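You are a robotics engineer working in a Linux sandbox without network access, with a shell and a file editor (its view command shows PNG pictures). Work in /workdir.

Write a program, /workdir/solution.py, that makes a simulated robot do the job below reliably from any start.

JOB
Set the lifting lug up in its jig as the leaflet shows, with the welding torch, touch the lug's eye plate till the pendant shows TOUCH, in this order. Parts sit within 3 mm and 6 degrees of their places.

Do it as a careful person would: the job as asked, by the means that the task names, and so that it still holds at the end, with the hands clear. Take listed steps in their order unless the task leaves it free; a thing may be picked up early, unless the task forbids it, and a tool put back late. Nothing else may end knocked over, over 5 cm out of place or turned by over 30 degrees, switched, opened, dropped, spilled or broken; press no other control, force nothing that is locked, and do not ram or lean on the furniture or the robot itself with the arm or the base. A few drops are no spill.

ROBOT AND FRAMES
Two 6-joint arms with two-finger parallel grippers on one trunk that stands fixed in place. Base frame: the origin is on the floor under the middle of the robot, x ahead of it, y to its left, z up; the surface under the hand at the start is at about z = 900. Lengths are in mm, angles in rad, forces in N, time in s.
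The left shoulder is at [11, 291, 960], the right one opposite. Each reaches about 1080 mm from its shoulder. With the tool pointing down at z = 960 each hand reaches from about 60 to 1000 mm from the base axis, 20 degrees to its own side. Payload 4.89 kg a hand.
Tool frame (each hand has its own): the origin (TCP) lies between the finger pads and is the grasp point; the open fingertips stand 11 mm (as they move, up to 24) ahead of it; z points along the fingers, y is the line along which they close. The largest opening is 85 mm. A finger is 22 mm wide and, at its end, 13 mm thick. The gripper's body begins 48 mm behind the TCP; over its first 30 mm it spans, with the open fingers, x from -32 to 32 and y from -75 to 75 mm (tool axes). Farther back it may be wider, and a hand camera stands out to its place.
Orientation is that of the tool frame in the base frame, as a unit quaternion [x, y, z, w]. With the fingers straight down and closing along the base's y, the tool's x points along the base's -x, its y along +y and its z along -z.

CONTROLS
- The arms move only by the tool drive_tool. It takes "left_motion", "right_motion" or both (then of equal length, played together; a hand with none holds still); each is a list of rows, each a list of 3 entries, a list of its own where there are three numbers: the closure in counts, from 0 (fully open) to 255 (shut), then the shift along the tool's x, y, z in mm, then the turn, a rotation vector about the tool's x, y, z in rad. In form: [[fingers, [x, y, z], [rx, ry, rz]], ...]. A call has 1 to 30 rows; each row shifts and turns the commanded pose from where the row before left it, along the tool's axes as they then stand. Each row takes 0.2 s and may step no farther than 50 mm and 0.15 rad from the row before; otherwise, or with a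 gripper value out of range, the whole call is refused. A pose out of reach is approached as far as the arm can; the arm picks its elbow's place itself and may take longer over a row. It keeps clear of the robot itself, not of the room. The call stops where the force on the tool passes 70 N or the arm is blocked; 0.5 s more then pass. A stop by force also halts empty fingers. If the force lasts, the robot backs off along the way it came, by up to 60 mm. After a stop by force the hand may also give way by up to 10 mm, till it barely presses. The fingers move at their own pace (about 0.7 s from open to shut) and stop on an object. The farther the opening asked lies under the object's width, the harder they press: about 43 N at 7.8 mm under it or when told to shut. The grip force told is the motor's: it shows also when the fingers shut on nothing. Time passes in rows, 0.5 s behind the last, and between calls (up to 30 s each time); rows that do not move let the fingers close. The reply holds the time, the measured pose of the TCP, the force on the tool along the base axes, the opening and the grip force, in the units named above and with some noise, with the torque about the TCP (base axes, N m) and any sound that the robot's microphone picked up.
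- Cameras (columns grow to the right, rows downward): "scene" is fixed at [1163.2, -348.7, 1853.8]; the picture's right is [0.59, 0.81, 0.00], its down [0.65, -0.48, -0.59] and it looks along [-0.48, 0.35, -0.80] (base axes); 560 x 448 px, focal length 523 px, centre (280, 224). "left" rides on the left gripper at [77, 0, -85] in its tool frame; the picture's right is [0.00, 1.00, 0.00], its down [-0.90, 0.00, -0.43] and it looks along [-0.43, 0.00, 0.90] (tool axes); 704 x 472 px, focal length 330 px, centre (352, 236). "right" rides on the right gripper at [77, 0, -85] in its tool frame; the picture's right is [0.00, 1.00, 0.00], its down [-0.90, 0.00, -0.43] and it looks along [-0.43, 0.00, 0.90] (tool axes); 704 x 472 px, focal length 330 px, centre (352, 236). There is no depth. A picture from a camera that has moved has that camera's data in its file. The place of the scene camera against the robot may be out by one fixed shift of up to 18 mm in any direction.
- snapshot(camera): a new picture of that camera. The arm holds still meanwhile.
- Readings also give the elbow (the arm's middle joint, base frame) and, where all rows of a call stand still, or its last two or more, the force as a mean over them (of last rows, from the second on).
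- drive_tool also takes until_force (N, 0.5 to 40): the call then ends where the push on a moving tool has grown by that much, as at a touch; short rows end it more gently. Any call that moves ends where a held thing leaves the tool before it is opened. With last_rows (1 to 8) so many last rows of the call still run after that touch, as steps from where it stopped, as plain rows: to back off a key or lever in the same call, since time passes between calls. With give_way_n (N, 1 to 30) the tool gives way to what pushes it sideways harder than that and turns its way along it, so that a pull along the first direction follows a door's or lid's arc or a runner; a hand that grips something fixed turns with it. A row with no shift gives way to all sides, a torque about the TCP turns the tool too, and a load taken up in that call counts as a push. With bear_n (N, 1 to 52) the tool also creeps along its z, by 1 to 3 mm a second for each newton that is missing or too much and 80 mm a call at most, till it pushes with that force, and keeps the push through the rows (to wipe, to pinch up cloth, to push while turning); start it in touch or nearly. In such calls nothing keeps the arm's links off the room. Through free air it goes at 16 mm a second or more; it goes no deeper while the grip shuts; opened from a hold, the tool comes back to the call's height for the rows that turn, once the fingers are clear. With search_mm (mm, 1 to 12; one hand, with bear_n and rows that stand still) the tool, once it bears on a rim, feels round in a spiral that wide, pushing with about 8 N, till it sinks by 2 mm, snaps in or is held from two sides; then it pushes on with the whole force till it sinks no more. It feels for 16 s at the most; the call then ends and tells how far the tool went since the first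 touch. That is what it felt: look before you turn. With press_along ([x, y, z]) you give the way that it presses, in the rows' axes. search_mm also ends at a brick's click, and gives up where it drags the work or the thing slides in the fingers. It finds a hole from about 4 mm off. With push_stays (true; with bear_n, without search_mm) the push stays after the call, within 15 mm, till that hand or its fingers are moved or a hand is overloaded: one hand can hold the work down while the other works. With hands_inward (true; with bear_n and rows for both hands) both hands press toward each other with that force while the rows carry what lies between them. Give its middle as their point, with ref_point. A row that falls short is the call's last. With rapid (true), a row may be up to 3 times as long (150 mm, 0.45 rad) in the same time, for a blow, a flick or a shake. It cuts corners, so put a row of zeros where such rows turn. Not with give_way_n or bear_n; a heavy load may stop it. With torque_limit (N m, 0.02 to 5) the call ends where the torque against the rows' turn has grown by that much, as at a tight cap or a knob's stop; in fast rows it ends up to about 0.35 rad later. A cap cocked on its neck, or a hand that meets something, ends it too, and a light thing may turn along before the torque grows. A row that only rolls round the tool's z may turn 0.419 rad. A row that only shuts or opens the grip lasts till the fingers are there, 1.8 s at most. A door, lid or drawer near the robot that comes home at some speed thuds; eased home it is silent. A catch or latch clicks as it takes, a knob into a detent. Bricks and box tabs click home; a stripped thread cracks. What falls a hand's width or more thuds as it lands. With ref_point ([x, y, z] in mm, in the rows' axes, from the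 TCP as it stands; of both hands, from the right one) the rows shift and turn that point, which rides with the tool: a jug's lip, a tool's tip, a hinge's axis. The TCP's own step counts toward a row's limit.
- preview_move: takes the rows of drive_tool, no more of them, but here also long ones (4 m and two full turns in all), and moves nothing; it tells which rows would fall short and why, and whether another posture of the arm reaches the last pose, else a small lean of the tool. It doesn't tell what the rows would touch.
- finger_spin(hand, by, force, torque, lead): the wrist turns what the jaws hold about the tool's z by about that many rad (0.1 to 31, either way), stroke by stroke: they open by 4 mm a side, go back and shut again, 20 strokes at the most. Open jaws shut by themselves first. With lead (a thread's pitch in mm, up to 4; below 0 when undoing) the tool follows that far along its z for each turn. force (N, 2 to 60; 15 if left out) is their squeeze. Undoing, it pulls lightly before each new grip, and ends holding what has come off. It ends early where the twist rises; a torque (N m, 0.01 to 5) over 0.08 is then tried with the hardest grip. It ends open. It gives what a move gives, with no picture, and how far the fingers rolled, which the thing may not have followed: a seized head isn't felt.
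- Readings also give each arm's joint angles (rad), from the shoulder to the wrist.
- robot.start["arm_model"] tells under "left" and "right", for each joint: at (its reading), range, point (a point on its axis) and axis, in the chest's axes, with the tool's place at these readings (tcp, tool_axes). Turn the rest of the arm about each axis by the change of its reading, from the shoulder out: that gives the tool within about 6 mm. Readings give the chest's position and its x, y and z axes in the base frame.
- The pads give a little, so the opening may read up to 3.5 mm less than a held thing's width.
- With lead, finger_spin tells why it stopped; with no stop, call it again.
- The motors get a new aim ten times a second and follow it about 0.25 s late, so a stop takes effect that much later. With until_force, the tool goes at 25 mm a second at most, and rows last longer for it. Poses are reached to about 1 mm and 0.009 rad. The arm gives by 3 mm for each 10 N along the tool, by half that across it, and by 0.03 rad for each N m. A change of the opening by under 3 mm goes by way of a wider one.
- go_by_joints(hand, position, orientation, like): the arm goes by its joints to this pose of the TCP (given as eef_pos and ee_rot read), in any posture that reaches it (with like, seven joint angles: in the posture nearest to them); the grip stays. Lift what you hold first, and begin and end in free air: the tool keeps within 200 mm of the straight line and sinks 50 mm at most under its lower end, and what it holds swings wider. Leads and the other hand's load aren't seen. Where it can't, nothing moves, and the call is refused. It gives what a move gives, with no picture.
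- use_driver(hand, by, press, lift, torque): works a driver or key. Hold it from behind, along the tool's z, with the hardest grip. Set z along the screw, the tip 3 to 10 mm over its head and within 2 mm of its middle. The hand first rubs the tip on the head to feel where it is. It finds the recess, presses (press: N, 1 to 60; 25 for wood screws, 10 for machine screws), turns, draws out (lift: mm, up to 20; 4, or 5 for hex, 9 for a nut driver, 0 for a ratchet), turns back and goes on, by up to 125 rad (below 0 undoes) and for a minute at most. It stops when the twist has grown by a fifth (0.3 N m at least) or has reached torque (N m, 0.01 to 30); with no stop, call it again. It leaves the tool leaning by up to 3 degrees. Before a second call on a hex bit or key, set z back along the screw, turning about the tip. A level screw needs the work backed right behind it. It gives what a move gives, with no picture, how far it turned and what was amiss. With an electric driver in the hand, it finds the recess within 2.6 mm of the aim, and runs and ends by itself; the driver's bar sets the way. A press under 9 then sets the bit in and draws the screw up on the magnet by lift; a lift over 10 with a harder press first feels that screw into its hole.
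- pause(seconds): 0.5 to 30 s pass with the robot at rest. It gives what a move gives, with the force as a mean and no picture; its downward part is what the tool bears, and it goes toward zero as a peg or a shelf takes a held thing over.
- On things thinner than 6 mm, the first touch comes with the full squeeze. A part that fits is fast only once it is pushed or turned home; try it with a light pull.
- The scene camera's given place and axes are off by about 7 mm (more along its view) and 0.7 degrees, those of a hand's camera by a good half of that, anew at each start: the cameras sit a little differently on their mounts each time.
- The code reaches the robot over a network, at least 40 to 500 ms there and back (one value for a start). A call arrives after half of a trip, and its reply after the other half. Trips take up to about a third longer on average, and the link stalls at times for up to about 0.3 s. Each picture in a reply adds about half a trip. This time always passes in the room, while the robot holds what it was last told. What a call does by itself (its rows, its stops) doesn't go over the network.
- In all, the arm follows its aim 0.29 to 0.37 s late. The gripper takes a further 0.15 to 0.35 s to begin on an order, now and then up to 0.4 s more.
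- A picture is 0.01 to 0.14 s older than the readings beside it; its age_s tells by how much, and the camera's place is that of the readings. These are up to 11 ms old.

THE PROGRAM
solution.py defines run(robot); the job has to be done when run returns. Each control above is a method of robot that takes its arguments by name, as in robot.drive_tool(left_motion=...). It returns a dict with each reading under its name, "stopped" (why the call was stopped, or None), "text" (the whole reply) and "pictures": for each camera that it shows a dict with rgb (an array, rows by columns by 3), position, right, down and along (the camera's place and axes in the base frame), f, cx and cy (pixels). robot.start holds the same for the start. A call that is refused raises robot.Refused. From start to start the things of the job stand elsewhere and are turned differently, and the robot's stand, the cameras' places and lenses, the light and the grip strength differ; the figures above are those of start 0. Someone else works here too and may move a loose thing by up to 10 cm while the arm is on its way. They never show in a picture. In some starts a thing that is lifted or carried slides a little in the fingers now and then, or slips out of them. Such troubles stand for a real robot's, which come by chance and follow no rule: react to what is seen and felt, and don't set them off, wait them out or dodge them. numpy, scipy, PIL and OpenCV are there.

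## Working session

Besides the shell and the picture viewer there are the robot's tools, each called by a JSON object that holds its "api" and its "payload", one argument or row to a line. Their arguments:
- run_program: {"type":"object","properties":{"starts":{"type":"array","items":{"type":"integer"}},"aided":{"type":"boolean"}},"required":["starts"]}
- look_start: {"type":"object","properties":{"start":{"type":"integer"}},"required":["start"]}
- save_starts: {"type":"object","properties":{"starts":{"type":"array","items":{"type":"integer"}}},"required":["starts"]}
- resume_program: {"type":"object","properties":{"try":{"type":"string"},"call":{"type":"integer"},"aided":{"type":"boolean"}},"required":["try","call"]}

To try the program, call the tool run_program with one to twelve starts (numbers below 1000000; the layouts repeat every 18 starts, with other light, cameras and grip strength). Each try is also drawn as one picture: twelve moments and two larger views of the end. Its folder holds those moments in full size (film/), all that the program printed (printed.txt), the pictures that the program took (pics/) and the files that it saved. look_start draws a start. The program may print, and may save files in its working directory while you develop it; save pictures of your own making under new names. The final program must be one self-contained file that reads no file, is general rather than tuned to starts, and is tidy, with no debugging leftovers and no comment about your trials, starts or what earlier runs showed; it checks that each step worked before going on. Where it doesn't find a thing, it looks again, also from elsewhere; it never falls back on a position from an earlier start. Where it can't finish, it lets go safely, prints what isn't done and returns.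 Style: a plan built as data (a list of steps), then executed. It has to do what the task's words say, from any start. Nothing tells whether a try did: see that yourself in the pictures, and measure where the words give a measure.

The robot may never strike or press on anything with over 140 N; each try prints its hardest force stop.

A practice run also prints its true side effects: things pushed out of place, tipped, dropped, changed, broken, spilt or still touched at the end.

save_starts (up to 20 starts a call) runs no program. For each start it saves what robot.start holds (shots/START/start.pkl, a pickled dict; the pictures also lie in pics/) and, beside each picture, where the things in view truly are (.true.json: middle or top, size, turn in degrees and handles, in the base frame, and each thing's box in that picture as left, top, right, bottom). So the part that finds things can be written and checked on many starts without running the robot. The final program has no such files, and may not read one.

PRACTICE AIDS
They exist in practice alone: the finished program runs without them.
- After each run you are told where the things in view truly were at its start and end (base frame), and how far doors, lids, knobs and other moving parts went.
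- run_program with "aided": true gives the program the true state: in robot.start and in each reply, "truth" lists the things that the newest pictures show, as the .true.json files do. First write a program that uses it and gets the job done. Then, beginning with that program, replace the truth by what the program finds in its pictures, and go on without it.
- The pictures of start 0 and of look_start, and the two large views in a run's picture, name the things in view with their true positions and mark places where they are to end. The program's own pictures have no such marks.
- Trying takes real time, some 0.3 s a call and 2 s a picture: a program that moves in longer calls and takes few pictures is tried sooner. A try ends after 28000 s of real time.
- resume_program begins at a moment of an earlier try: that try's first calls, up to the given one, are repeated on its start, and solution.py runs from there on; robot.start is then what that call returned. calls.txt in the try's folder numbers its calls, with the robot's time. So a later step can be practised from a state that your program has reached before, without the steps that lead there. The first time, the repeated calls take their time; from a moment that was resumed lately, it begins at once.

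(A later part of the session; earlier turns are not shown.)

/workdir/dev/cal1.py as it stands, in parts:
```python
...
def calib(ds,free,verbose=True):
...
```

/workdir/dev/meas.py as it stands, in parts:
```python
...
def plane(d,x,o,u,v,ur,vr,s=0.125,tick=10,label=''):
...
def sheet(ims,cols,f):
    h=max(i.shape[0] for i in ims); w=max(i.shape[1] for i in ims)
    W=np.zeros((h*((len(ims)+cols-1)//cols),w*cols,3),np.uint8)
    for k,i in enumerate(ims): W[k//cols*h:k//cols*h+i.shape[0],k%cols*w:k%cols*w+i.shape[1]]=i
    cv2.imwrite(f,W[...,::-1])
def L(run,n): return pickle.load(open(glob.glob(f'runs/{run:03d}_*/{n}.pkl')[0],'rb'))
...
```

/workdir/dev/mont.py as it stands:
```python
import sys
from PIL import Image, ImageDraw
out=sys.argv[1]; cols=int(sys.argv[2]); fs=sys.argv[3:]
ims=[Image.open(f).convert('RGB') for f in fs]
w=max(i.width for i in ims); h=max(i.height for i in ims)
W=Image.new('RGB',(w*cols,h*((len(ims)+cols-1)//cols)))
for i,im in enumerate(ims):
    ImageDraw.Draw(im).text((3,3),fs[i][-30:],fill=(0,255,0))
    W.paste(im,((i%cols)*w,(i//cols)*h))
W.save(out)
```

View /tmp/m1.png

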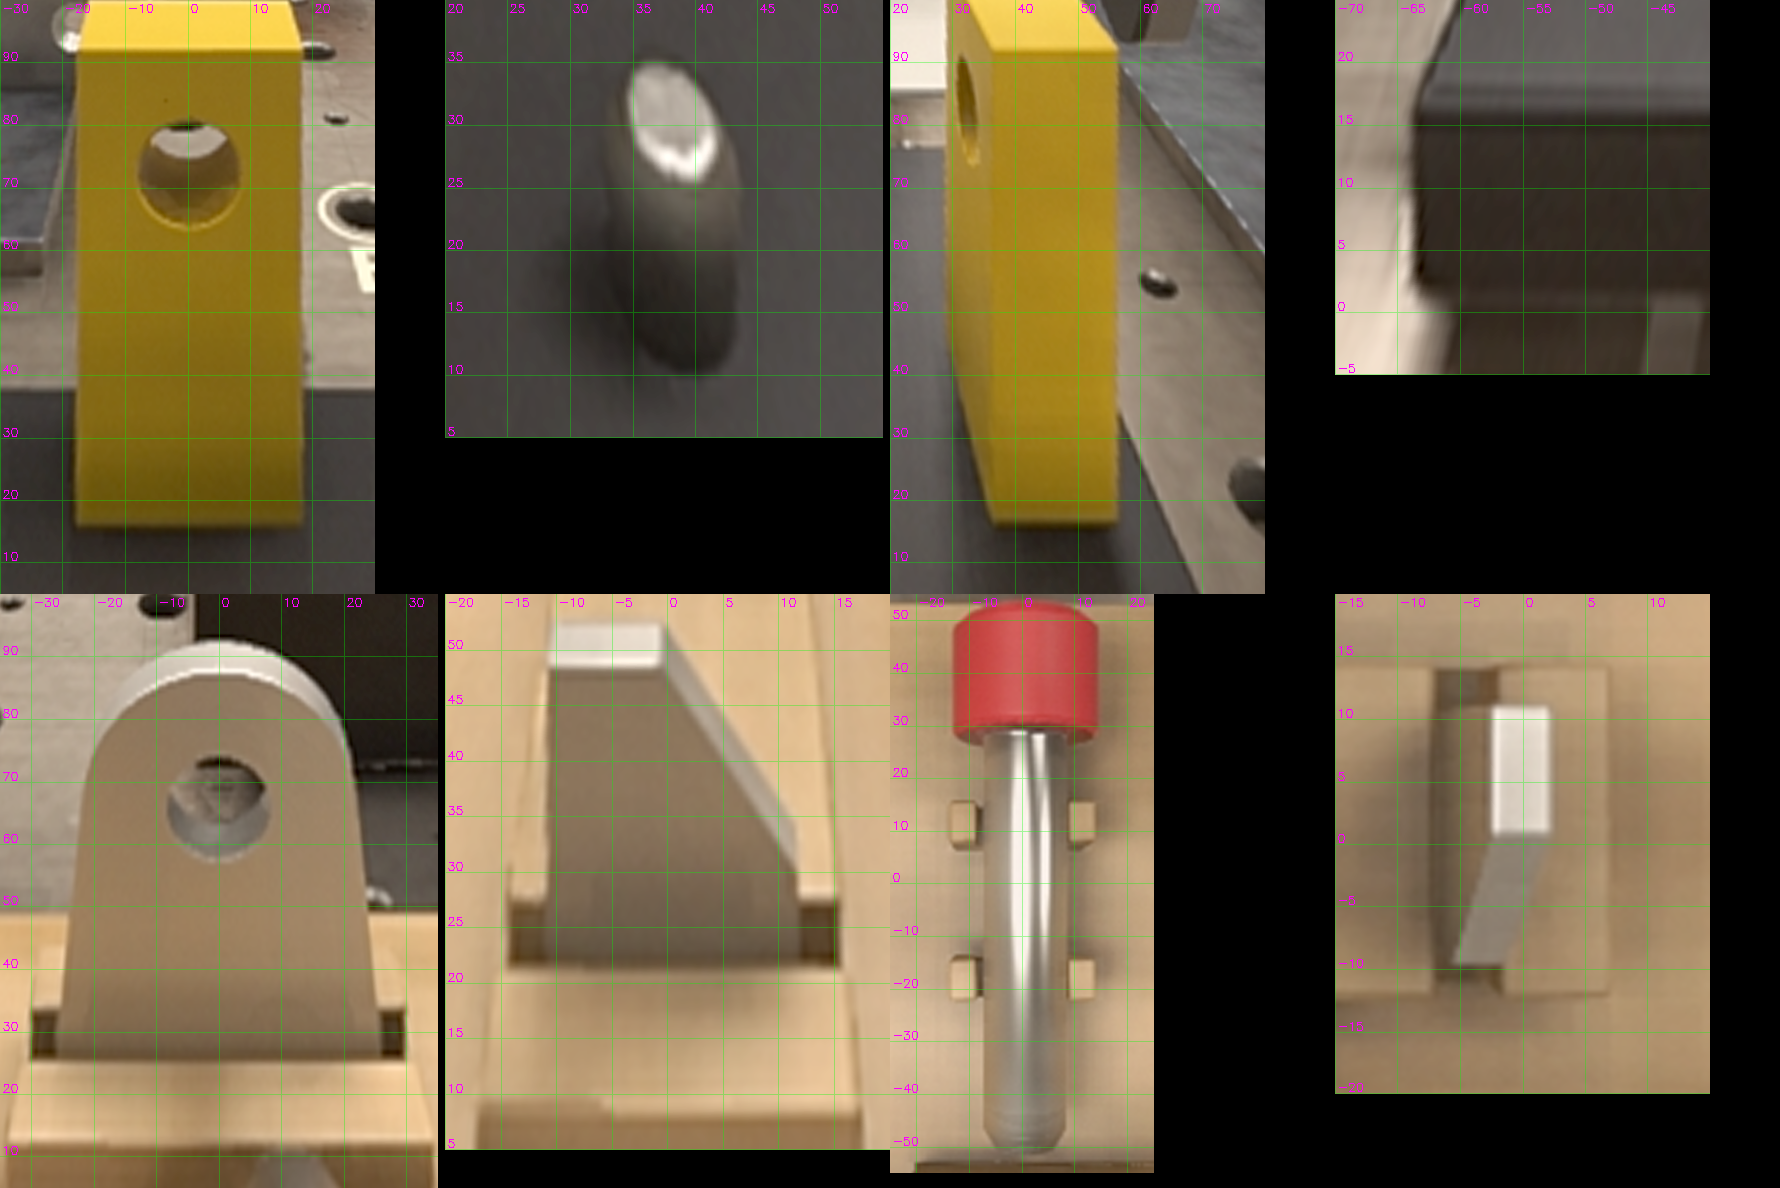

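```bash
cd /workdir
cat > /tmp/b.py <<'E'
import sys,warnings; sys.path.insert(0,'dev'); warnings.simplefilter('ignore')
from meas import *
x=calib([L(4,f'cal{i}') for i in range(5)],[0,1,2,3,4,5,8,9,11])
ims=[]
for n,ax,off in [('ga0',0,0),('ga240',0,0),('gb0',1,0),('gb85',1,0),('gb240',1,0)]:
    d=L(4,n); p,R=d['other']
    ims.append(plane(d,x,p,R[:,ax],R[:,2],(-60,100) if ax==0 else (-80,80),(-150,35),0.3,10))
sheet(ims,3,'/tmp/m1.png')
E
python3 /tmp/b.py
```

```text
t [-0.373 -1.176 -2.166] rot [ 0.445  0.346 -0.037] f 0.0 k 0.0 org [678.924 217.814   0.   ] yaw [0.    0.    0.234] pitch 0.8
12 12 [-0.268 -0.113] [0.187 0.173] rad 3.52 8.07
11 11 [ 0.006 -0.052] [0.05  0.074] rad 3.64 8.09
7 7 [0.059 0.086] [0.104 0.073] rad 3.59 8.3
21 21 [-0.013  0.028] [0.084 0.091] rad 3.58 8.16
17 17 [0.142 0.033] [0.148 0.123] rad 3.57 8.05
```

View /tmp/m1.png

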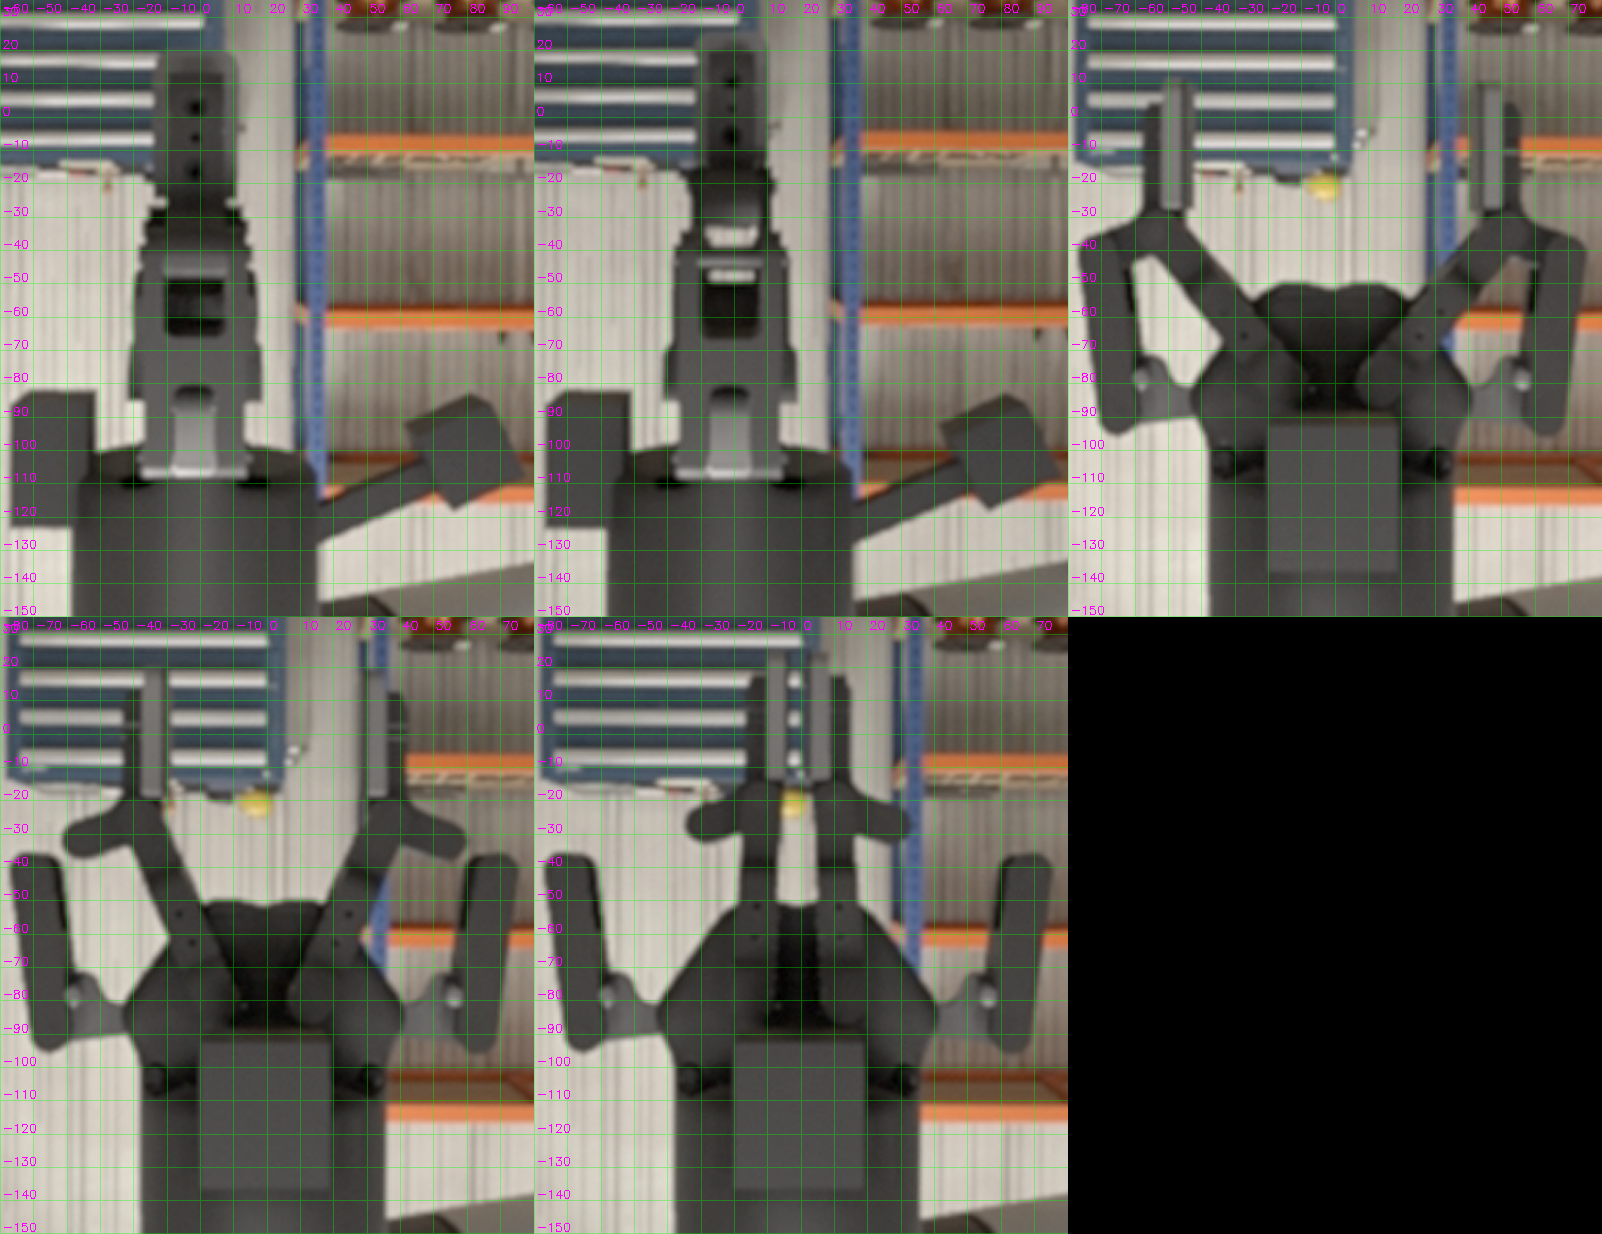

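```bash
cd /workdir
cat > dev/lib1.py <<'E'
import numpy as np, cv2, pickle, json, os
from scipy.spatial.transform import Rotation as Rot
np.set_printoptions(precision=2,suppress=True,linewidth=150)
def Rz(a): return Rot.from_euler('z',a,degrees=True).as_matrix()
def Ry(a): return Rot.from_euler('y',a,degrees=True).as_matrix()
def Rx(a): return Rot.from_euler('x',a,degrees=True).as_matrix()
DOWN=np.diag([-1.,1.,-1.])
CAM=np.array([77.,0,-85])
def tip(w): return 11+np.sqrt(57.15**2-(w/2-5)**2)-43.1
def cnt(w): return int(np.clip(round((85-w)*3),0,255))
def ik(p,R,side=1):
    M=np.diag([1,side,1.]); p=M@p; R=M@R@M
    z=R[:,2]; w=p-242*z-[60,-420,960]
    q1=np.arctan2(w[1],w[0])-np.arcsin(134/np.hypot(*w[:2]))
    er=np.array([np.cos(q1),np.sin(q1),0]); el=np.array([-er[1],er[0],0])
    a=np.cross(z,el); a/=np.linalg.norm(a)
    u=w-100*a; r,h=u@er,u[2]; d=np.hypot(r,h)
    q3=np.arccos(np.clip((d*d-425**2-392**2)/(2*425*392),-1,1))
    q2=np.arctan2(r,h)-np.arctan2(392*np.sin(q3),425+392*np.cos(q3))
    q4=q2+q3+np.arctan2(a[2],a@er)
    q5=np.arccos(z@el); q6=np.arctan2(-a@R[:,1],-a@R[:,0])
    return np.array([q1,q2,q3,q4,q5,q6]),d
class H:
    def __init__(s,robot):
        s.r=robot; s.last=dict(robot.start); s.grip={'left':0,'right':0}
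        s.aim={h:s.pose(h) for h in s.grip}
        for h in s.grip:
            if s.last[h+'_grasp_force']>5: s.grip[h]=255
            else: s.grip[h]=cnt(s.last[h+'_width'])
    def pose(s,h='right'):
        return np.array(s.last[h+'_eef_pos'],float),Rot.from_quat(s.last[h+'_ee_rot']).as_matrix()
    def rows(s,h,p,R,step=45,turn=0.14,grip=None):
        p0,R0=s.aim[h]
        g=s.grip[h] if grip is None else grip
        rv=Rot.from_matrix(R0.T@R).as_rotvec()
        n=max(1,int(np.ceil(max(np.linalg.norm(p-p0)/step,np.linalg.norm(rv)/turn))))
        out=[];Rc=R0
        for i in range(n):
            out.append([g,(Rc.T@(p-p0)/n).tolist(),(rv/n).tolist()])
            Rc=Rc@Rot.from_rotvec(rv/n).as_matrix()
        return out
    def drive(s,h,rows,tag='',**k):
        r=s.r.drive_tool(**{h+'_motion':rows},**k); s.last.update(r); s.grip[h]=rows[-1][0]
        p,R=s.aim[h]
        for g,d,w in rows: p=p+R@d; R=R@Rot.from_rotvec(w).as_matrix()
        q,Q=s.pose(h)
        s.aim[h]=(q,Q) if r['stopped'] or k.get('bear_n') or k.get('give_way_n') or np.linalg.norm(q-p)>8 else (p,R)
        if tag!='-': print(tag or h,q,'e',q-p,Rot.from_matrix(Q@R.T).as_rotvec(degrees=True),'F',r.get(h+'_mean force',r[h+'_contact_force']),'M',r[h+'_moment'],'w',r[h+'_width'],r[h+'_grasp_force'],r['stopped'] or '',r.get('sound',''))
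        return r
    def move(s,p,R=None,h='right',step=45,turn=0.14,grip=None,still=2,tag='-',**k):
        p=np.array(p,float)
        if R is None: R=s.aim[h][1]
        rows=s.rows(h,p,R,step,turn,grip)
        rows+=[[rows[-1][0],[0,0,0],[0,0,0]]]*still
        while rows:
            r=s.drive(h,rows[:30],tag,**k); rows=rows[30:]
            if r['stopped']:
                if tag=='-': print('STOP',p,s.pose(h)[0],r['stopped'])
                break
        return r
    def by(s,d,**k): return s.move(s.aim[k.get('h','right')][0]+d,**k)
    def fingers(s,g,h='right',tag='grip'): return s.drive(h,[[g,[0,0,0],[0,0,0]]]*4,tag)
    def snap(s,name,h='right'):
        r=s.r.snapshot(camera=h); s.last.update(r)
        d=dict(r['pictures'][h]); d['truth']=r.get('truth'); d['pose']=s.pose('right'); d['w']=s.last['right_width']
        pickle.dump(d,open(name+'.pkl','wb')); cv2.imwrite(name+'.png',d['rgb'][:,:,::-1])
        return d
    def look(s,target,dist,yaw=0,pitch=0,name=None,h='right'):
        R=Rz(yaw)@Ry(-pitch)@DOWN
        c=np.array(target)-dist*R@np.array([-0.43,0,0.903])
        s.move(c-R@CAM,R,h)
        if name: return s.snap(name,h)
E
cat dev/lib1.py > solution.py; cat >> solution.py <<'E'
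def run(robot):
    h=H(robot)
    h.move([250,330,1330],h='left')
    for hand,sd in (('left',-1),('right',1)): print(ik(*h.pose(hand),sd),h.last[hand+'_joint angles'])
    h.move([600,-100,1100],Rz(60)@Ry(-25)@Rx(10)@DOWN); print(ik(*h.pose()),h.last['right_joint angles'])
    h.move([700,-50,1050],Rz(35)@Ry(-30)@DOWN)
    u=np.array([np.cos(.6),np.sin(.6),0]); R=h.aim['right'][1]
    r=robot.preview_move(right_motion=[[0,(R.T@u*150).tolist(),[0,0,0]]]+[[0,(R.T@u*8).tolist(),[0,0,0]]]*12); print(r)
    print([ik(h.aim['right'][0]+u*(150+8*i),R)[1].round() for i in range(13)])
    h.look([750,-40,917],200,35,-20,'t0')
    h.look([750,-40,917],200,35,20,'t1')
    h.look([820,70,917],260,45,10,'t2')
    h.look([850,150,917],300,45,20,'t3')
    a=68
    R=Rz(a)@Ry(-25)@DOWN; G=np.array([853,137,917.])-R[:,2]*6
    print(ik(G,R))
    h.move(G-R[:,2]*70,R,grip=cnt(70),tag='pre'); h.snap('t4')
    h.move(G,until_force=10,tag='down'); h.snap('t5')
    h.fingers(255)
    for dz in (10,30,60):
        h.by([0,0,dz],step=10,still=4,tag='lift'); h.snap(f't6_{dz}'); 
    h.snap('s0','scene')
    h.by([-80,-60,40],step=20,still=4,tag='carry'); h.snap('s1','scene')
    print(h.last['text'])
E
```

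```text
(no output)
```

{"api": "run_program", "payload": {
  "starts": [0]
}}

```text
start 0: the program ran to its end; ended at 34 s after 26 calls; force stops 0; side effects: none; picture: runs/006_start0/film.png
truly, at the start (base frame, mm): lug jig middle [435.0, 15.0, 946.0], turned -90.0 degrees; slotted pad middle [390.0, -227.0, 918.0], turned -76.0 degrees; eye plate middle [483.0, -305.0, 949.0], turned -90.0 degrees; gusset middle [483.0, -152.0, 929.0], turned 0.0 degrees; gusset middle [483.0, -212.0, 929.0], turned 0.0 degrees; locating pin middle [411.0, -315.0, 930.0], turned -90.0 degrees; welding torch middle [804.0, 88.0, 917.0], turned 118.0 degrees; leaflet middle [433.0, 354.0, 1033.0], turned -89.0 degrees; upright steel tab middle [632.0, 145.0, 929.0], turned -90.0 degrees; steel base plate middle [591.0, 153.0, 905.0], turned -90.0 degrees; short stop pin middle [579.0, 270.0, 910.0], turned -90.0 degrees; red welding magnet middle [680.0, 182.0, 943.0], turned 0.0 degrees; arc enable button middle [582.0, -324.0, 961.0], slid to -0.0 (shut 0.0, open 2.0); parts board middle [435.0, -250.0, 915.0], turned -90.0 degrees; clear button middle [583.0, -359.0, 963.0], slid to -0.0 (shut 0.0, open 2.0); voltage trim knob middle [622.0, -314.0, 971.0], turned to -0.0 degrees (shut -90.0, open 90.0)
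truly, at the end (base frame, mm): lug jig middle [435.0, 15.0, 946.0], turned -90.0 degrees; slotted pad middle [390.0, -227.0, 918.0], turned -76.0 degrees; eye plate middle [483.0, -305.0, 949.0], turned -90.0 degrees; gusset middle [483.0, -152.0, 929.0], turned 0.0 degrees; gusset middle [483.0, -212.0, 929.0], turned 0.0 degrees; locating pin middle [411.0, -315.0, 930.0], turned -90.0 degrees; welding torch middle [721.0, 33.0, 1061.0], turned 110.0 degrees; torch trigger middle [731.0, 35.0, 1060.0], turned to -0.0 degrees (shut 0.0, open 9.0); red welding magnet middle [680.0, 182.0, 943.0], turned 0.0 degrees; upright steel tab middle [632.0, 145.0, 929.0], turned -90.0 degrees; torch nozzle middle [636.0, -97.0, 1078.0], turned 110.0 degrees; steel base plate middle [591.0, 153.0, 905.0], turned -90.0 degrees; short stop pin middle [579.0, 270.0, 910.0], turned -90.0 degrees; pliers handle middle [820.0, 422.0, 1025.0], turned to 0.1 degrees (shut 0.0, open 24.0); welding pliers middle [790.0, 430.0, 1007.0], turned -13.0 degrees; steel tool stand middle [804.0, 441.0, 958.0], turned -58.0 degrees
truly, parts that move: arc enable button slides from 0 (shut) to 2 (open) mm: -0 at the start, -0 to -0 on the way, -0 at the end; clear button slides from 0 (shut) to 2 (open) mm: -0 at the start, -0 to -0 on the way, -0 at the end; voltage trim knob turns from -90 (shut) to 90 (open) degrees: -0 at the start, -0 to -0 on the way, -0 at the end; gas test button slides from 0 (shut) to 2 (open) mm: -0 at the start, -0 to -0 on the way, -0 at the end; wire jog button slides from 0 (shut) to 2 (open) mm: -0 at the start, -0 to -0 on the way, -0 at the end; pendant power switch turns from -12 (shut) to 12 (open) degrees: 12 at the start, 12 to 12 on the way, 12 at the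 end; jog direction switch turns from -12 (shut) to 12 (open) degrees: -12 at the start, -12 to -12 on the way, -12 at the end; torch trigger turns from 0 (shut) to 9 (open) degrees: -0 at the start, -0 to -0 on the way, -0 at the end
(array([-0.24, -0.58,  1.43,  0.86,  1.57,  0.24]), np.float64(616.6908250972104)) [-0.237, -0.576, 0.0, 1.431, 0.855, 1.571, -0.237]
(array([ 0.08, -0.27,  1.45,  1.19,  1.57, -0.08]), np.float64(611.0329948890748)) [0.084, -0.269, 0.0, 1.452, 1.185, 1.571, 0.084]
(array([0.14, 0.17, 1.59, 1.89, 1.12, 0.91]), np.float64(573.5630186906125)) [0.143, 0.173, 0.0, 1.588, 1.89, 1.121, -0.911]
{'stopped': None, 'text': 'every row is in reach', 'every row is in reach': '', 'pictures': {}}
[np.float64(715.0), np.float64(722.0), np.float64(730.0), np.float64(737.0), np.float64(745.0), np.float64(753.0), np.float64(760.0), np.float64(768.0), np.float64(776.0), np.float64(783.0), np.float64(791.0), np.float64(799.0), np.float64(806.0)]
(array([0.4 , 1.14, 0.5 , 1.95, 1.27, 0.74]), np.float64(792.1230618269137))
pre [840.  105.9 986.8] e [-0.97 -1.32  0.92] [ 0.12  0.3  -0.16] F [0.2, 0.53, 0.09] M [0.01, 0.01, -0.03] w 70.5 0.1  
down [854.  134.7 923.3] e [1.95 0.05 0.86] [ 0.11  0.32 -0.22] F [0.04, 0.16, 0.25] M [0.04, 0.01, -0.01] w 70.5 0.0  
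grip [854.  134.4 925.6] e [ 1.95 -0.25  3.16] [ 0.13 -0.    0.04] F [1.04, -0.19, 2.53] M [0.05, -0.07, 0.07] w 34.7 43.0  
lift [853.7 135.7 930.2] e [ 1.65  1.05 -2.24] [ 0.32  0.16 -0.07] F [0.3, 0.46, -7.33] M [0.14, -0.07, 0.07] w 34.7 42.6  
lift [851.5 133.7 962.1] e [-0.55 -0.95 -0.34] [ 0.08  0.49 -0.61] F [2.06, 0.75, -8.49] M [-0.02, 0.19, -0.2] w 34.5 43.0  
lift [ 849.5  133.3 1021.1] e [-2.55 -1.35 -1.34] [-0.28  0.79 -0.48] F [2.3, 0.61, -10.02] M [-0.3, 0.47, -0.22] w 34.5 42.7  
carry [ 773.9   72.6 1062. ] e [ 1.85 -2.05 -0.44] [-0.48  0.32 -2.03] F [9.03, 2.13, -11.76] M [-0.4, 0.24, -1.04] w 34.5 42.9  
taken
```

```bash
cd /workdir/runs/006_start0; python3 ../../dev/mont.py /tmp/m2.png 2 t0.png t2.png t3.png t4.png t6_60.png s1.png
```

```text
(no output)
```

View /tmp/m2.png

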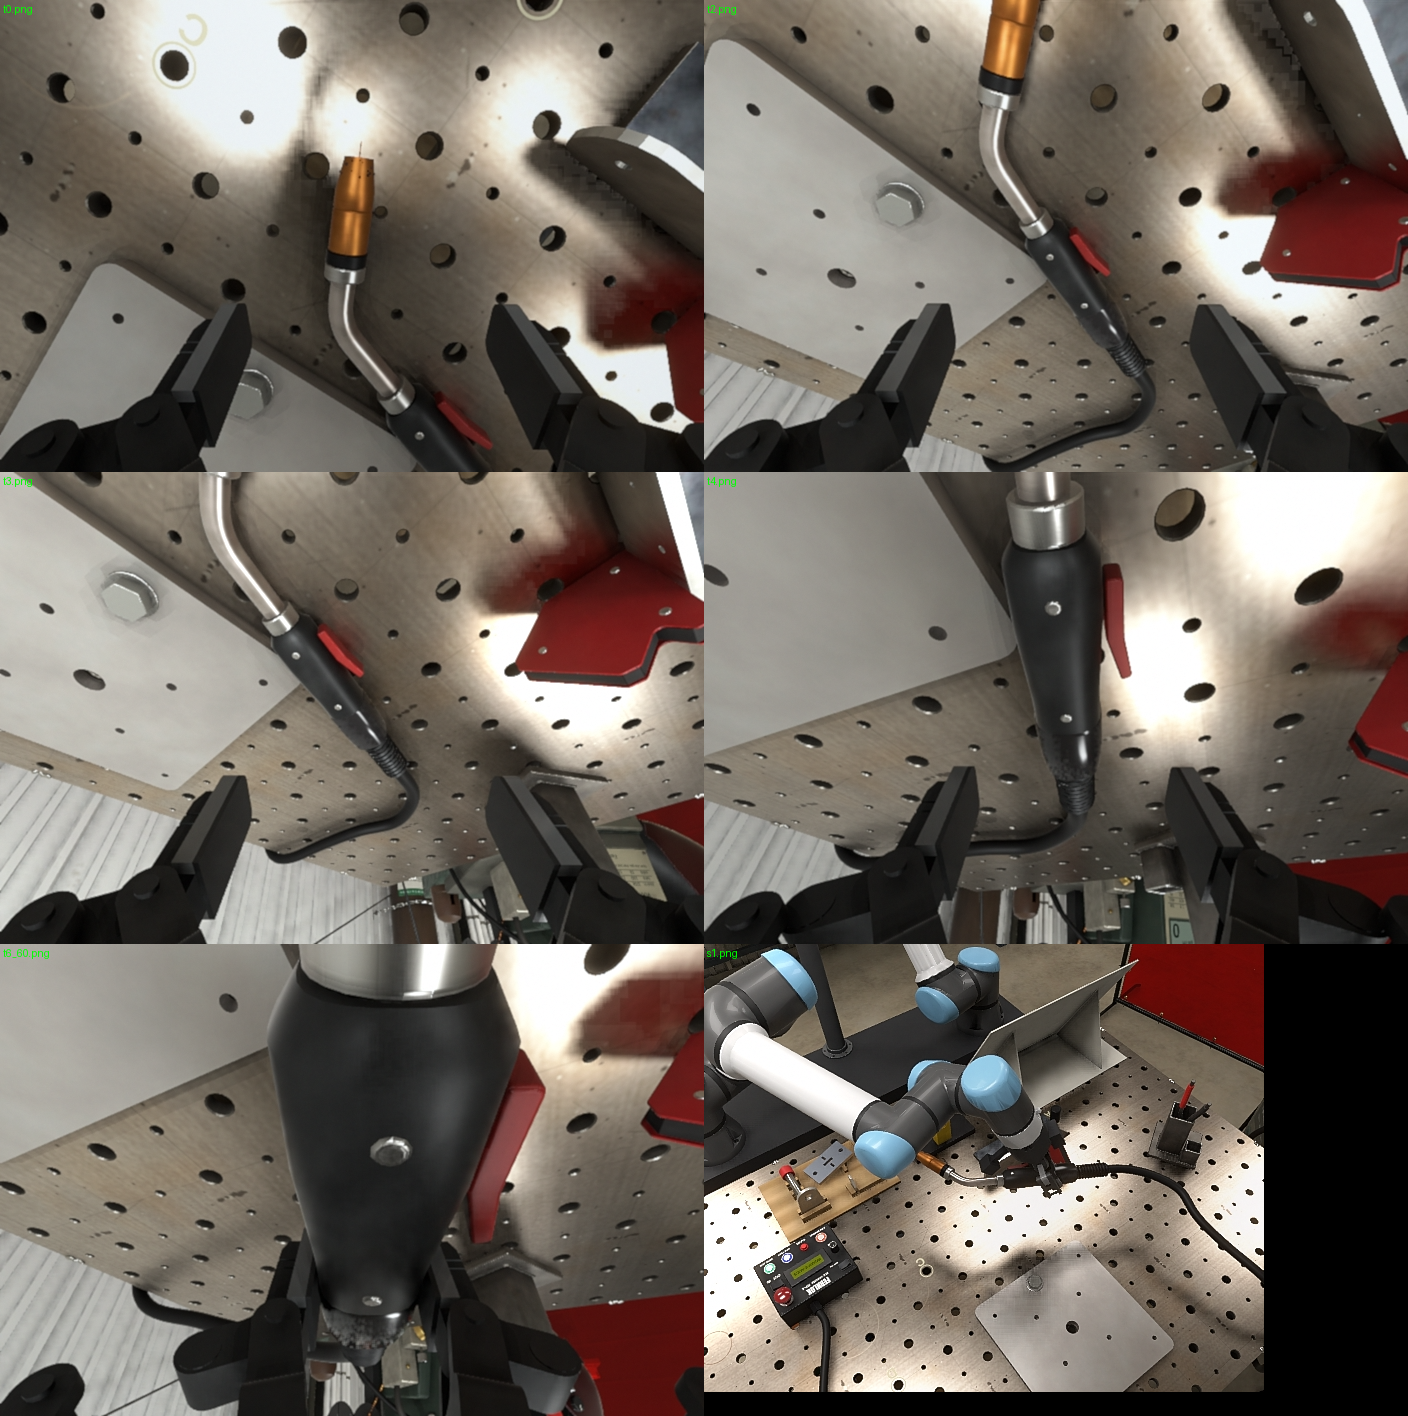

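```bash
cd /workdir
cat > /tmp/b.py <<'E'
import sys,warnings; sys.path.insert(0,'dev'); warnings.simplefilter('ignore')
from meas import *
x=calib([L(6,f't{i}') for i in range(5)],[0,1,2,3,4,5,8,9,11]); np.save('dev/x6.npy',x)
a=np.radians(73); u=np.array([np.cos(a),np.sin(a),0]); v=np.array([-u[1],u[0],0])
ims=[plane(L(6,'t0'),x,[850,129,917],u,v,(-260,-40),(-40,100),0.25),plane(L(6,'t2'),x,[850,129,917],u,v,(-130,130),(-40,60),0.28)]
sheet(ims,2,'/tmp/m1.png')
E
python3 /tmp/b.py
```

```text
t [-2.971 -2.745  2.499] rot [-0.057 -0.412 -0.22 ] f 0.0 k 0.0 org [730.457 -84.885   0.   ] yaw [0.   0.   0.06] pitch 0.8
13 12 [0.038 0.103] [0.204 0.081] rad 4.18 8.73
2 1 [ 0.198 -2.47 ] [0. 0.] rad 4.03 nan
12 7 [-0.152 -0.115] [0.069 0.104] rad 4.24 8.86
6 3 [ 0.02  -0.312] [0.193 0.116] rad 4.29 nan
3 2 [-0.055  0.271] [0.004 0.046] rad 4.29 8.7
```

View /tmp/m1.png

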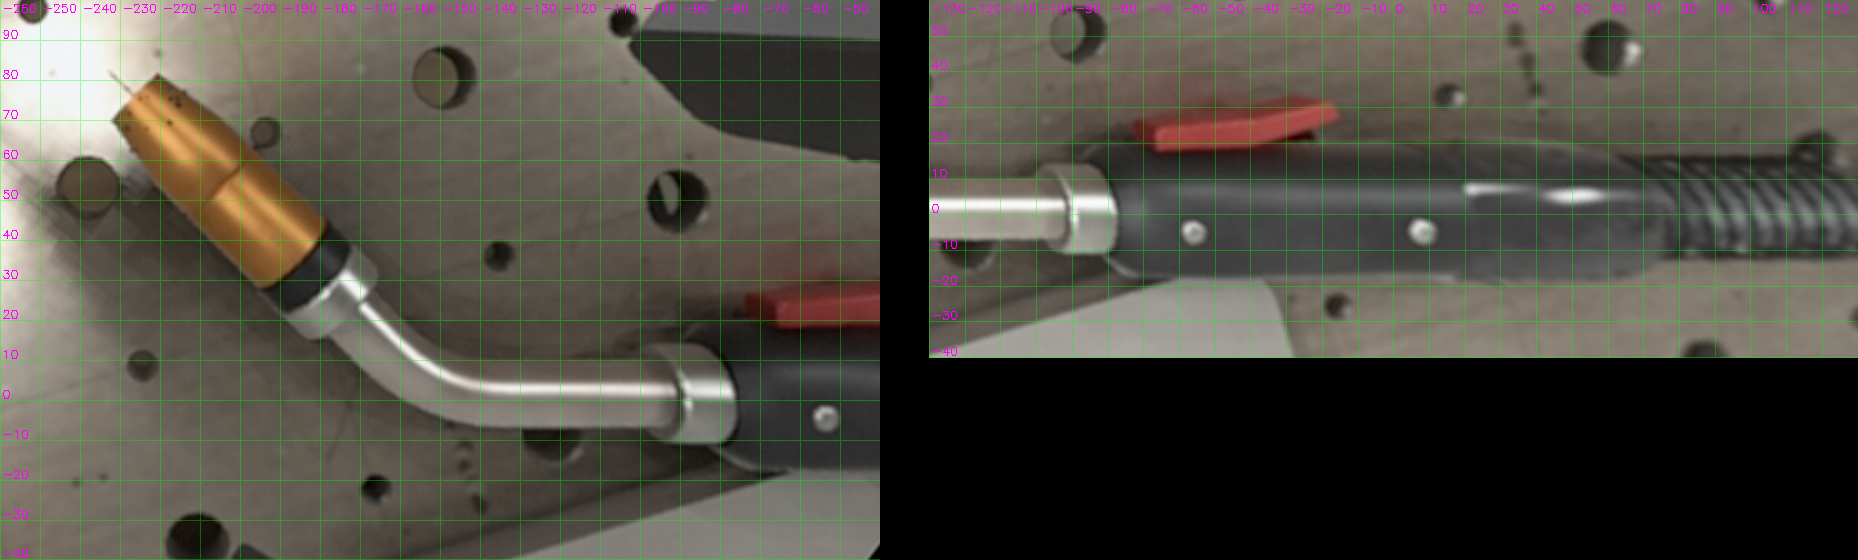

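```bash
cd /workdir
cat dev/lib1.py > solution.py; cat >> solution.py <<'E'
def tool(yaw): return Rz(yaw)@DOWN      # camera lies toward yaw+180
def run(robot):
    h=H(robot)
    h.move([250,330,1330],h='left')
    # pad
    R=tool(181-360); 
    h.move([500,-150,1150],tool(-90)); 
    R=tool(-179)
    G=np.array([428,-146.5,908+tip(56)])
    h.move(G+[0,0,70],R,grip=cnt(66),tag='pre'); h.move(G,until_force=10,tag='down'); h.fingers(255); h.snap('p0')
    h.by([0,0,110],step=25,still=4,tag='lift'); h.snap('p1')
    P=np.array([525,115-28,916+tip(56)])
    h.move(P+[0,0,110],tool(-90),tag='over'); h.move(P+[0,0,20],tag='near'); h.snap('p2')
    h.move(P+[0,0,-1],step=2,until_force=6,still=0,tag='ins'); h.snap('p3')
    h.fingers(cnt(66)); h.by([0,0,110],tag='up'); h.snap('p4')
    # eye plate
    R=tool(-90); G=np.array([583,-205,987.5-26+tip(6)])
    h.move(G+[0,0,70],R,grip=cnt(25),tag='pre'); h.snap('e0'); h.move(G,until_force=10,tag='down'); h.fingers(255); h.snap('e1')
    h.by([0,0,80],step=15,still=4,tag='lift'); h.snap('e2')
    h.move([450,-50,1150],tool(0)); h.snap('e3')
    h.look([450,-50,1100],250,-90,64.6,'e4',h='left'); h.move([350,330,1330],tool(0),h='left')
    P=np.array([525,115,994-26+tip(6)])
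    h.move(P+[0,0,90],tool(-90),tag='over'); h.move(P+[0,0,14],tag='near'); h.snap('e5')
    h.move(P+[0,0,-2],step=2,until_force=6,still=0,tag='ins'); h.snap('e6')
    print(P)
E
```

```text
(no output)
```

{"api": "run_program", "payload": {
  "starts": [3]
}}

```text
start 3: the program ran to its end; ended at 68 s after 33 calls; force stops 0; side effects: lg lug is still touched; picture: runs/007_start3/film.png
truly, at the start (base frame, mm): lug jig middle [535.0, 115.0, 946.0], turned -90.0 degrees; slotted pad middle [456.0, -146.0, 912.0], turned -179.0 degrees; eye plate middle [583.0, -205.0, 949.0], turned -90.0 degrees; gusset middle [583.0, -52.0, 929.0], turned 0.0 degrees; gusset middle [583.0, -112.0, 929.0], turned 0.0 degrees; locating pin middle [511.0, -215.0, 930.0], turned -90.0 degrees; welding torch middle [904.0, 188.0, 917.0], turned 118.0 degrees; parts board middle [535.0, -150.0, 915.0], turned -90.0 degrees; arc enable button middle [682.0, -224.0, 961.0], slid to -0.0 (shut 0.0, open 2.0); clear button middle [683.0, -259.0, 963.0], slid to -0.0 (shut 0.0, open 2.0)
truly, at the end (base frame, mm): lug jig middle [535.0, 115.0, 946.0], turned -90.0 degrees; slotted pad middle [453.0, -137.0, 912.0], turned 180.0 degrees; eye plate middle [524.0, 114.0, 955.0], turned -90.0 degrees; gusset middle [583.0, -52.0, 929.0], turned 0.0 degrees; gusset middle [583.0, -112.0, 929.0], turned 0.0 degrees; locating pin middle [511.0, -214.0, 930.0], turned -90.0 degrees; welding torch middle [904.0, 188.0, 917.0], turned 118.0 degrees; steel base plate middle [691.0, 253.0, 905.0], turned -90.0 degrees; upright steel tab middle [732.0, 245.0, 929.0], turned -90.0 degrees; parts board middle [535.0, -150.0, 915.0], turned -90.0 degrees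; red welding magnet middle [780.0, 282.0, 943.0], turned 0.0 degrees; short stop pin middle [679.0, 370.0, 910.0], turned -90.0 degrees; torch nozzle middle [837.0, 46.0, 917.0], turned 118.0 degrees; leaflet middle [535.0, 455.0, 1033.0], turned -90.0 degrees; arc enable button middle [682.0, -224.0, 961.0], slid to -0.0 (shut 0.0, open 2.0); voltage trim knob middle [722.0, -214.0, 971.0], turned to -0.0 degrees (shut -90.0, open 90.0)
truly, parts that move: arc enable button slides from 0 (shut) to 2 (open) mm: -0 at the start, -0 to -0 on the way, -0 at the end; clear button slides from 0 (shut) to 2 (open) mm: -0 at the start, -0 to -0 on the way, -0 at the end; voltage trim knob turns from -90 (shut) to 90 (open) degrees: -0 at the start, -0 to -0 on the way, -0 at the end; gas test button slides from 0 (shut) to 2 (open) mm: -0 at the start, -0 to -0 on the way, -0 at the end; wire jog button slides from 0 (shut) to 2 (open) mm: -0 at the start, -0 to -0 on the way, -0 at the end; pendant power switch turns from -12 (shut) to 12 (open) degrees: 12 at the start, 12 to 12 on the way, 12 at the end; jog direction switch turns from -12 (shut) to 12 (open) degrees: -12 at the start, -12 to -12 on the way, -12 at the end
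pre [ 446.6 -147.  1037.3] e [18.6  -0.5  39.08] [ 0.23  0.12 22.54] F [-0.1, 0.0, 0.6] M [-0.01, 0.01, -0.03] w 66.6 0.1  
down [ 430.3 -146.6  932.6] e [ 2.3  -0.1   4.38] [-0.11 -0.61  0.58] F [1.67, -0.91, 8.61] M [-0.21, -0.21, 0.0] w 67.2 3.1  
grip [ 431.1 -148.4  938.9] e [ 3.1  -1.9  10.68] [-0.84 -1.58  0.11] F [0.53, -3.57, 15.35] M [0.29, 0.15, -0.01] w 0.9 3.9 stopped in row 1 (right hand): the held thing left the tool; the commanded pose is now the measured one 
lift [ 432.  -149.2 1048.2] e [ 0.9 -0.8 -0.7] [0.39 0.32 0.59] F [-0.06, -0.06, 0.13] M [-0.02, -0.01, -0.03] w 0.0 24.0  
over [ 526.    87.4 1046.2] e [ 1.    0.4  -0.02] [ 0.41  0.41 -0.16] F [0.01, 0.09, 0.04] M [0.01, 0.04, 0.0] w 0.0 24.2  
near [526.3  87.5 956.3] e [1.3  0.5  0.08] [ 0.41  0.41 -0.16] F [0.66, 0.26, -0.72] M [0.0, 0.04, 0.01] w 0.0 24.3  
ins [525.7  88.6 954. ] e [ 0.7   1.6  18.78] [ 0.41  0.41 -0.16] F [-0.6, -0.7, 1.2] M [-0.02, 0.0, 0.02] w 0.0 23.7 stopped in row 5 (right hand): the force on the tool changed by as much as was asked; the commanded pose now lies on the row's line, as far along as the tool got 
grip [524.3  88.  953.6] e [-1.4 -0.6 -0.4] [-0.   -0.16  0.08] F [-1.76, -0.75, -0.08] M [0.01, -0.09, -0.01] w 66.6 0.1  
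up [ 525.    88.9 1061.2] e [-0.7  0.3 -2.8] [0. 0. 0.] F [-0.4, -0.32, 0.72] M [0.0, -0.01, 0.02] w 66.5 0.1  
pre [ 584.7 -203.1 1055.4] e [ 1.7   1.9  -1.11] [0.   0.16 0.16] F [0.07, -0.91, -0.01] M [0.02, 0.0, -0.01] w 25.5 0.0  
down [ 584.3 -205.8  985.2] e [ 1.3  -0.8  -1.31] [0.   0.16 0.16] F [0.04, -0.2, 0.04] M [0.02, 0.0, -0.02] w 25.5 0.1  
grip [ 583.9 -205.7  985.3] e [ 0.9  -0.7  -1.21] [ 0.    0.32 -0.  ] F [-1.17, 0.02, 0.08] M [0.01, 0.12, 0.02] w 6.6 38.1  
lift [ 583.6 -205.6 1064.3] e [ 0.6  -0.6  -2.21] [0.08 0.08 0.16] F [-0.05, -0.01, -1.28] M [0.0, -0.01, 0.01] w 6.6 38.6  
over [ 523.8  112.3 1082.5] e [-1.2  -2.7  -0.51] [-0.08 -0.24  0.16] F [0.07, 0.26, -1.35] M [0.02, 0.04, -0.02] w 6.6 38.2  
near [ 524.2  113.5 1008.5] e [-0.8  -1.5   1.49] [-0.08 -0.24  0.16] F [0.37, 0.12, -2.07] M [0.0, -0.02, 0.01] w 6.6 39.2  
ins [523.8 114.  991.1] e [-1.2  -1.    0.09] [-0.   -0.16  0.16] F [-0.1, -0.7, 3.8] M [-0.01, 0.05, -0.02] w 6.6 38.5  
[525.   115.   993.01]
```

```bash
cd /workdir/runs/007_start3; python3 -c "
from PIL import Image
Image.open('e4.png').rotate(180).crop((230,130,474,330)).resize((704,577),Image.LANCZOS).save('/tmp/e4.png')"; python3 ../../dev/mont.py /tmp/m2.png 2 e0.png e5.png /tmp/e4.png e3.png
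```

```text
(no output)
```

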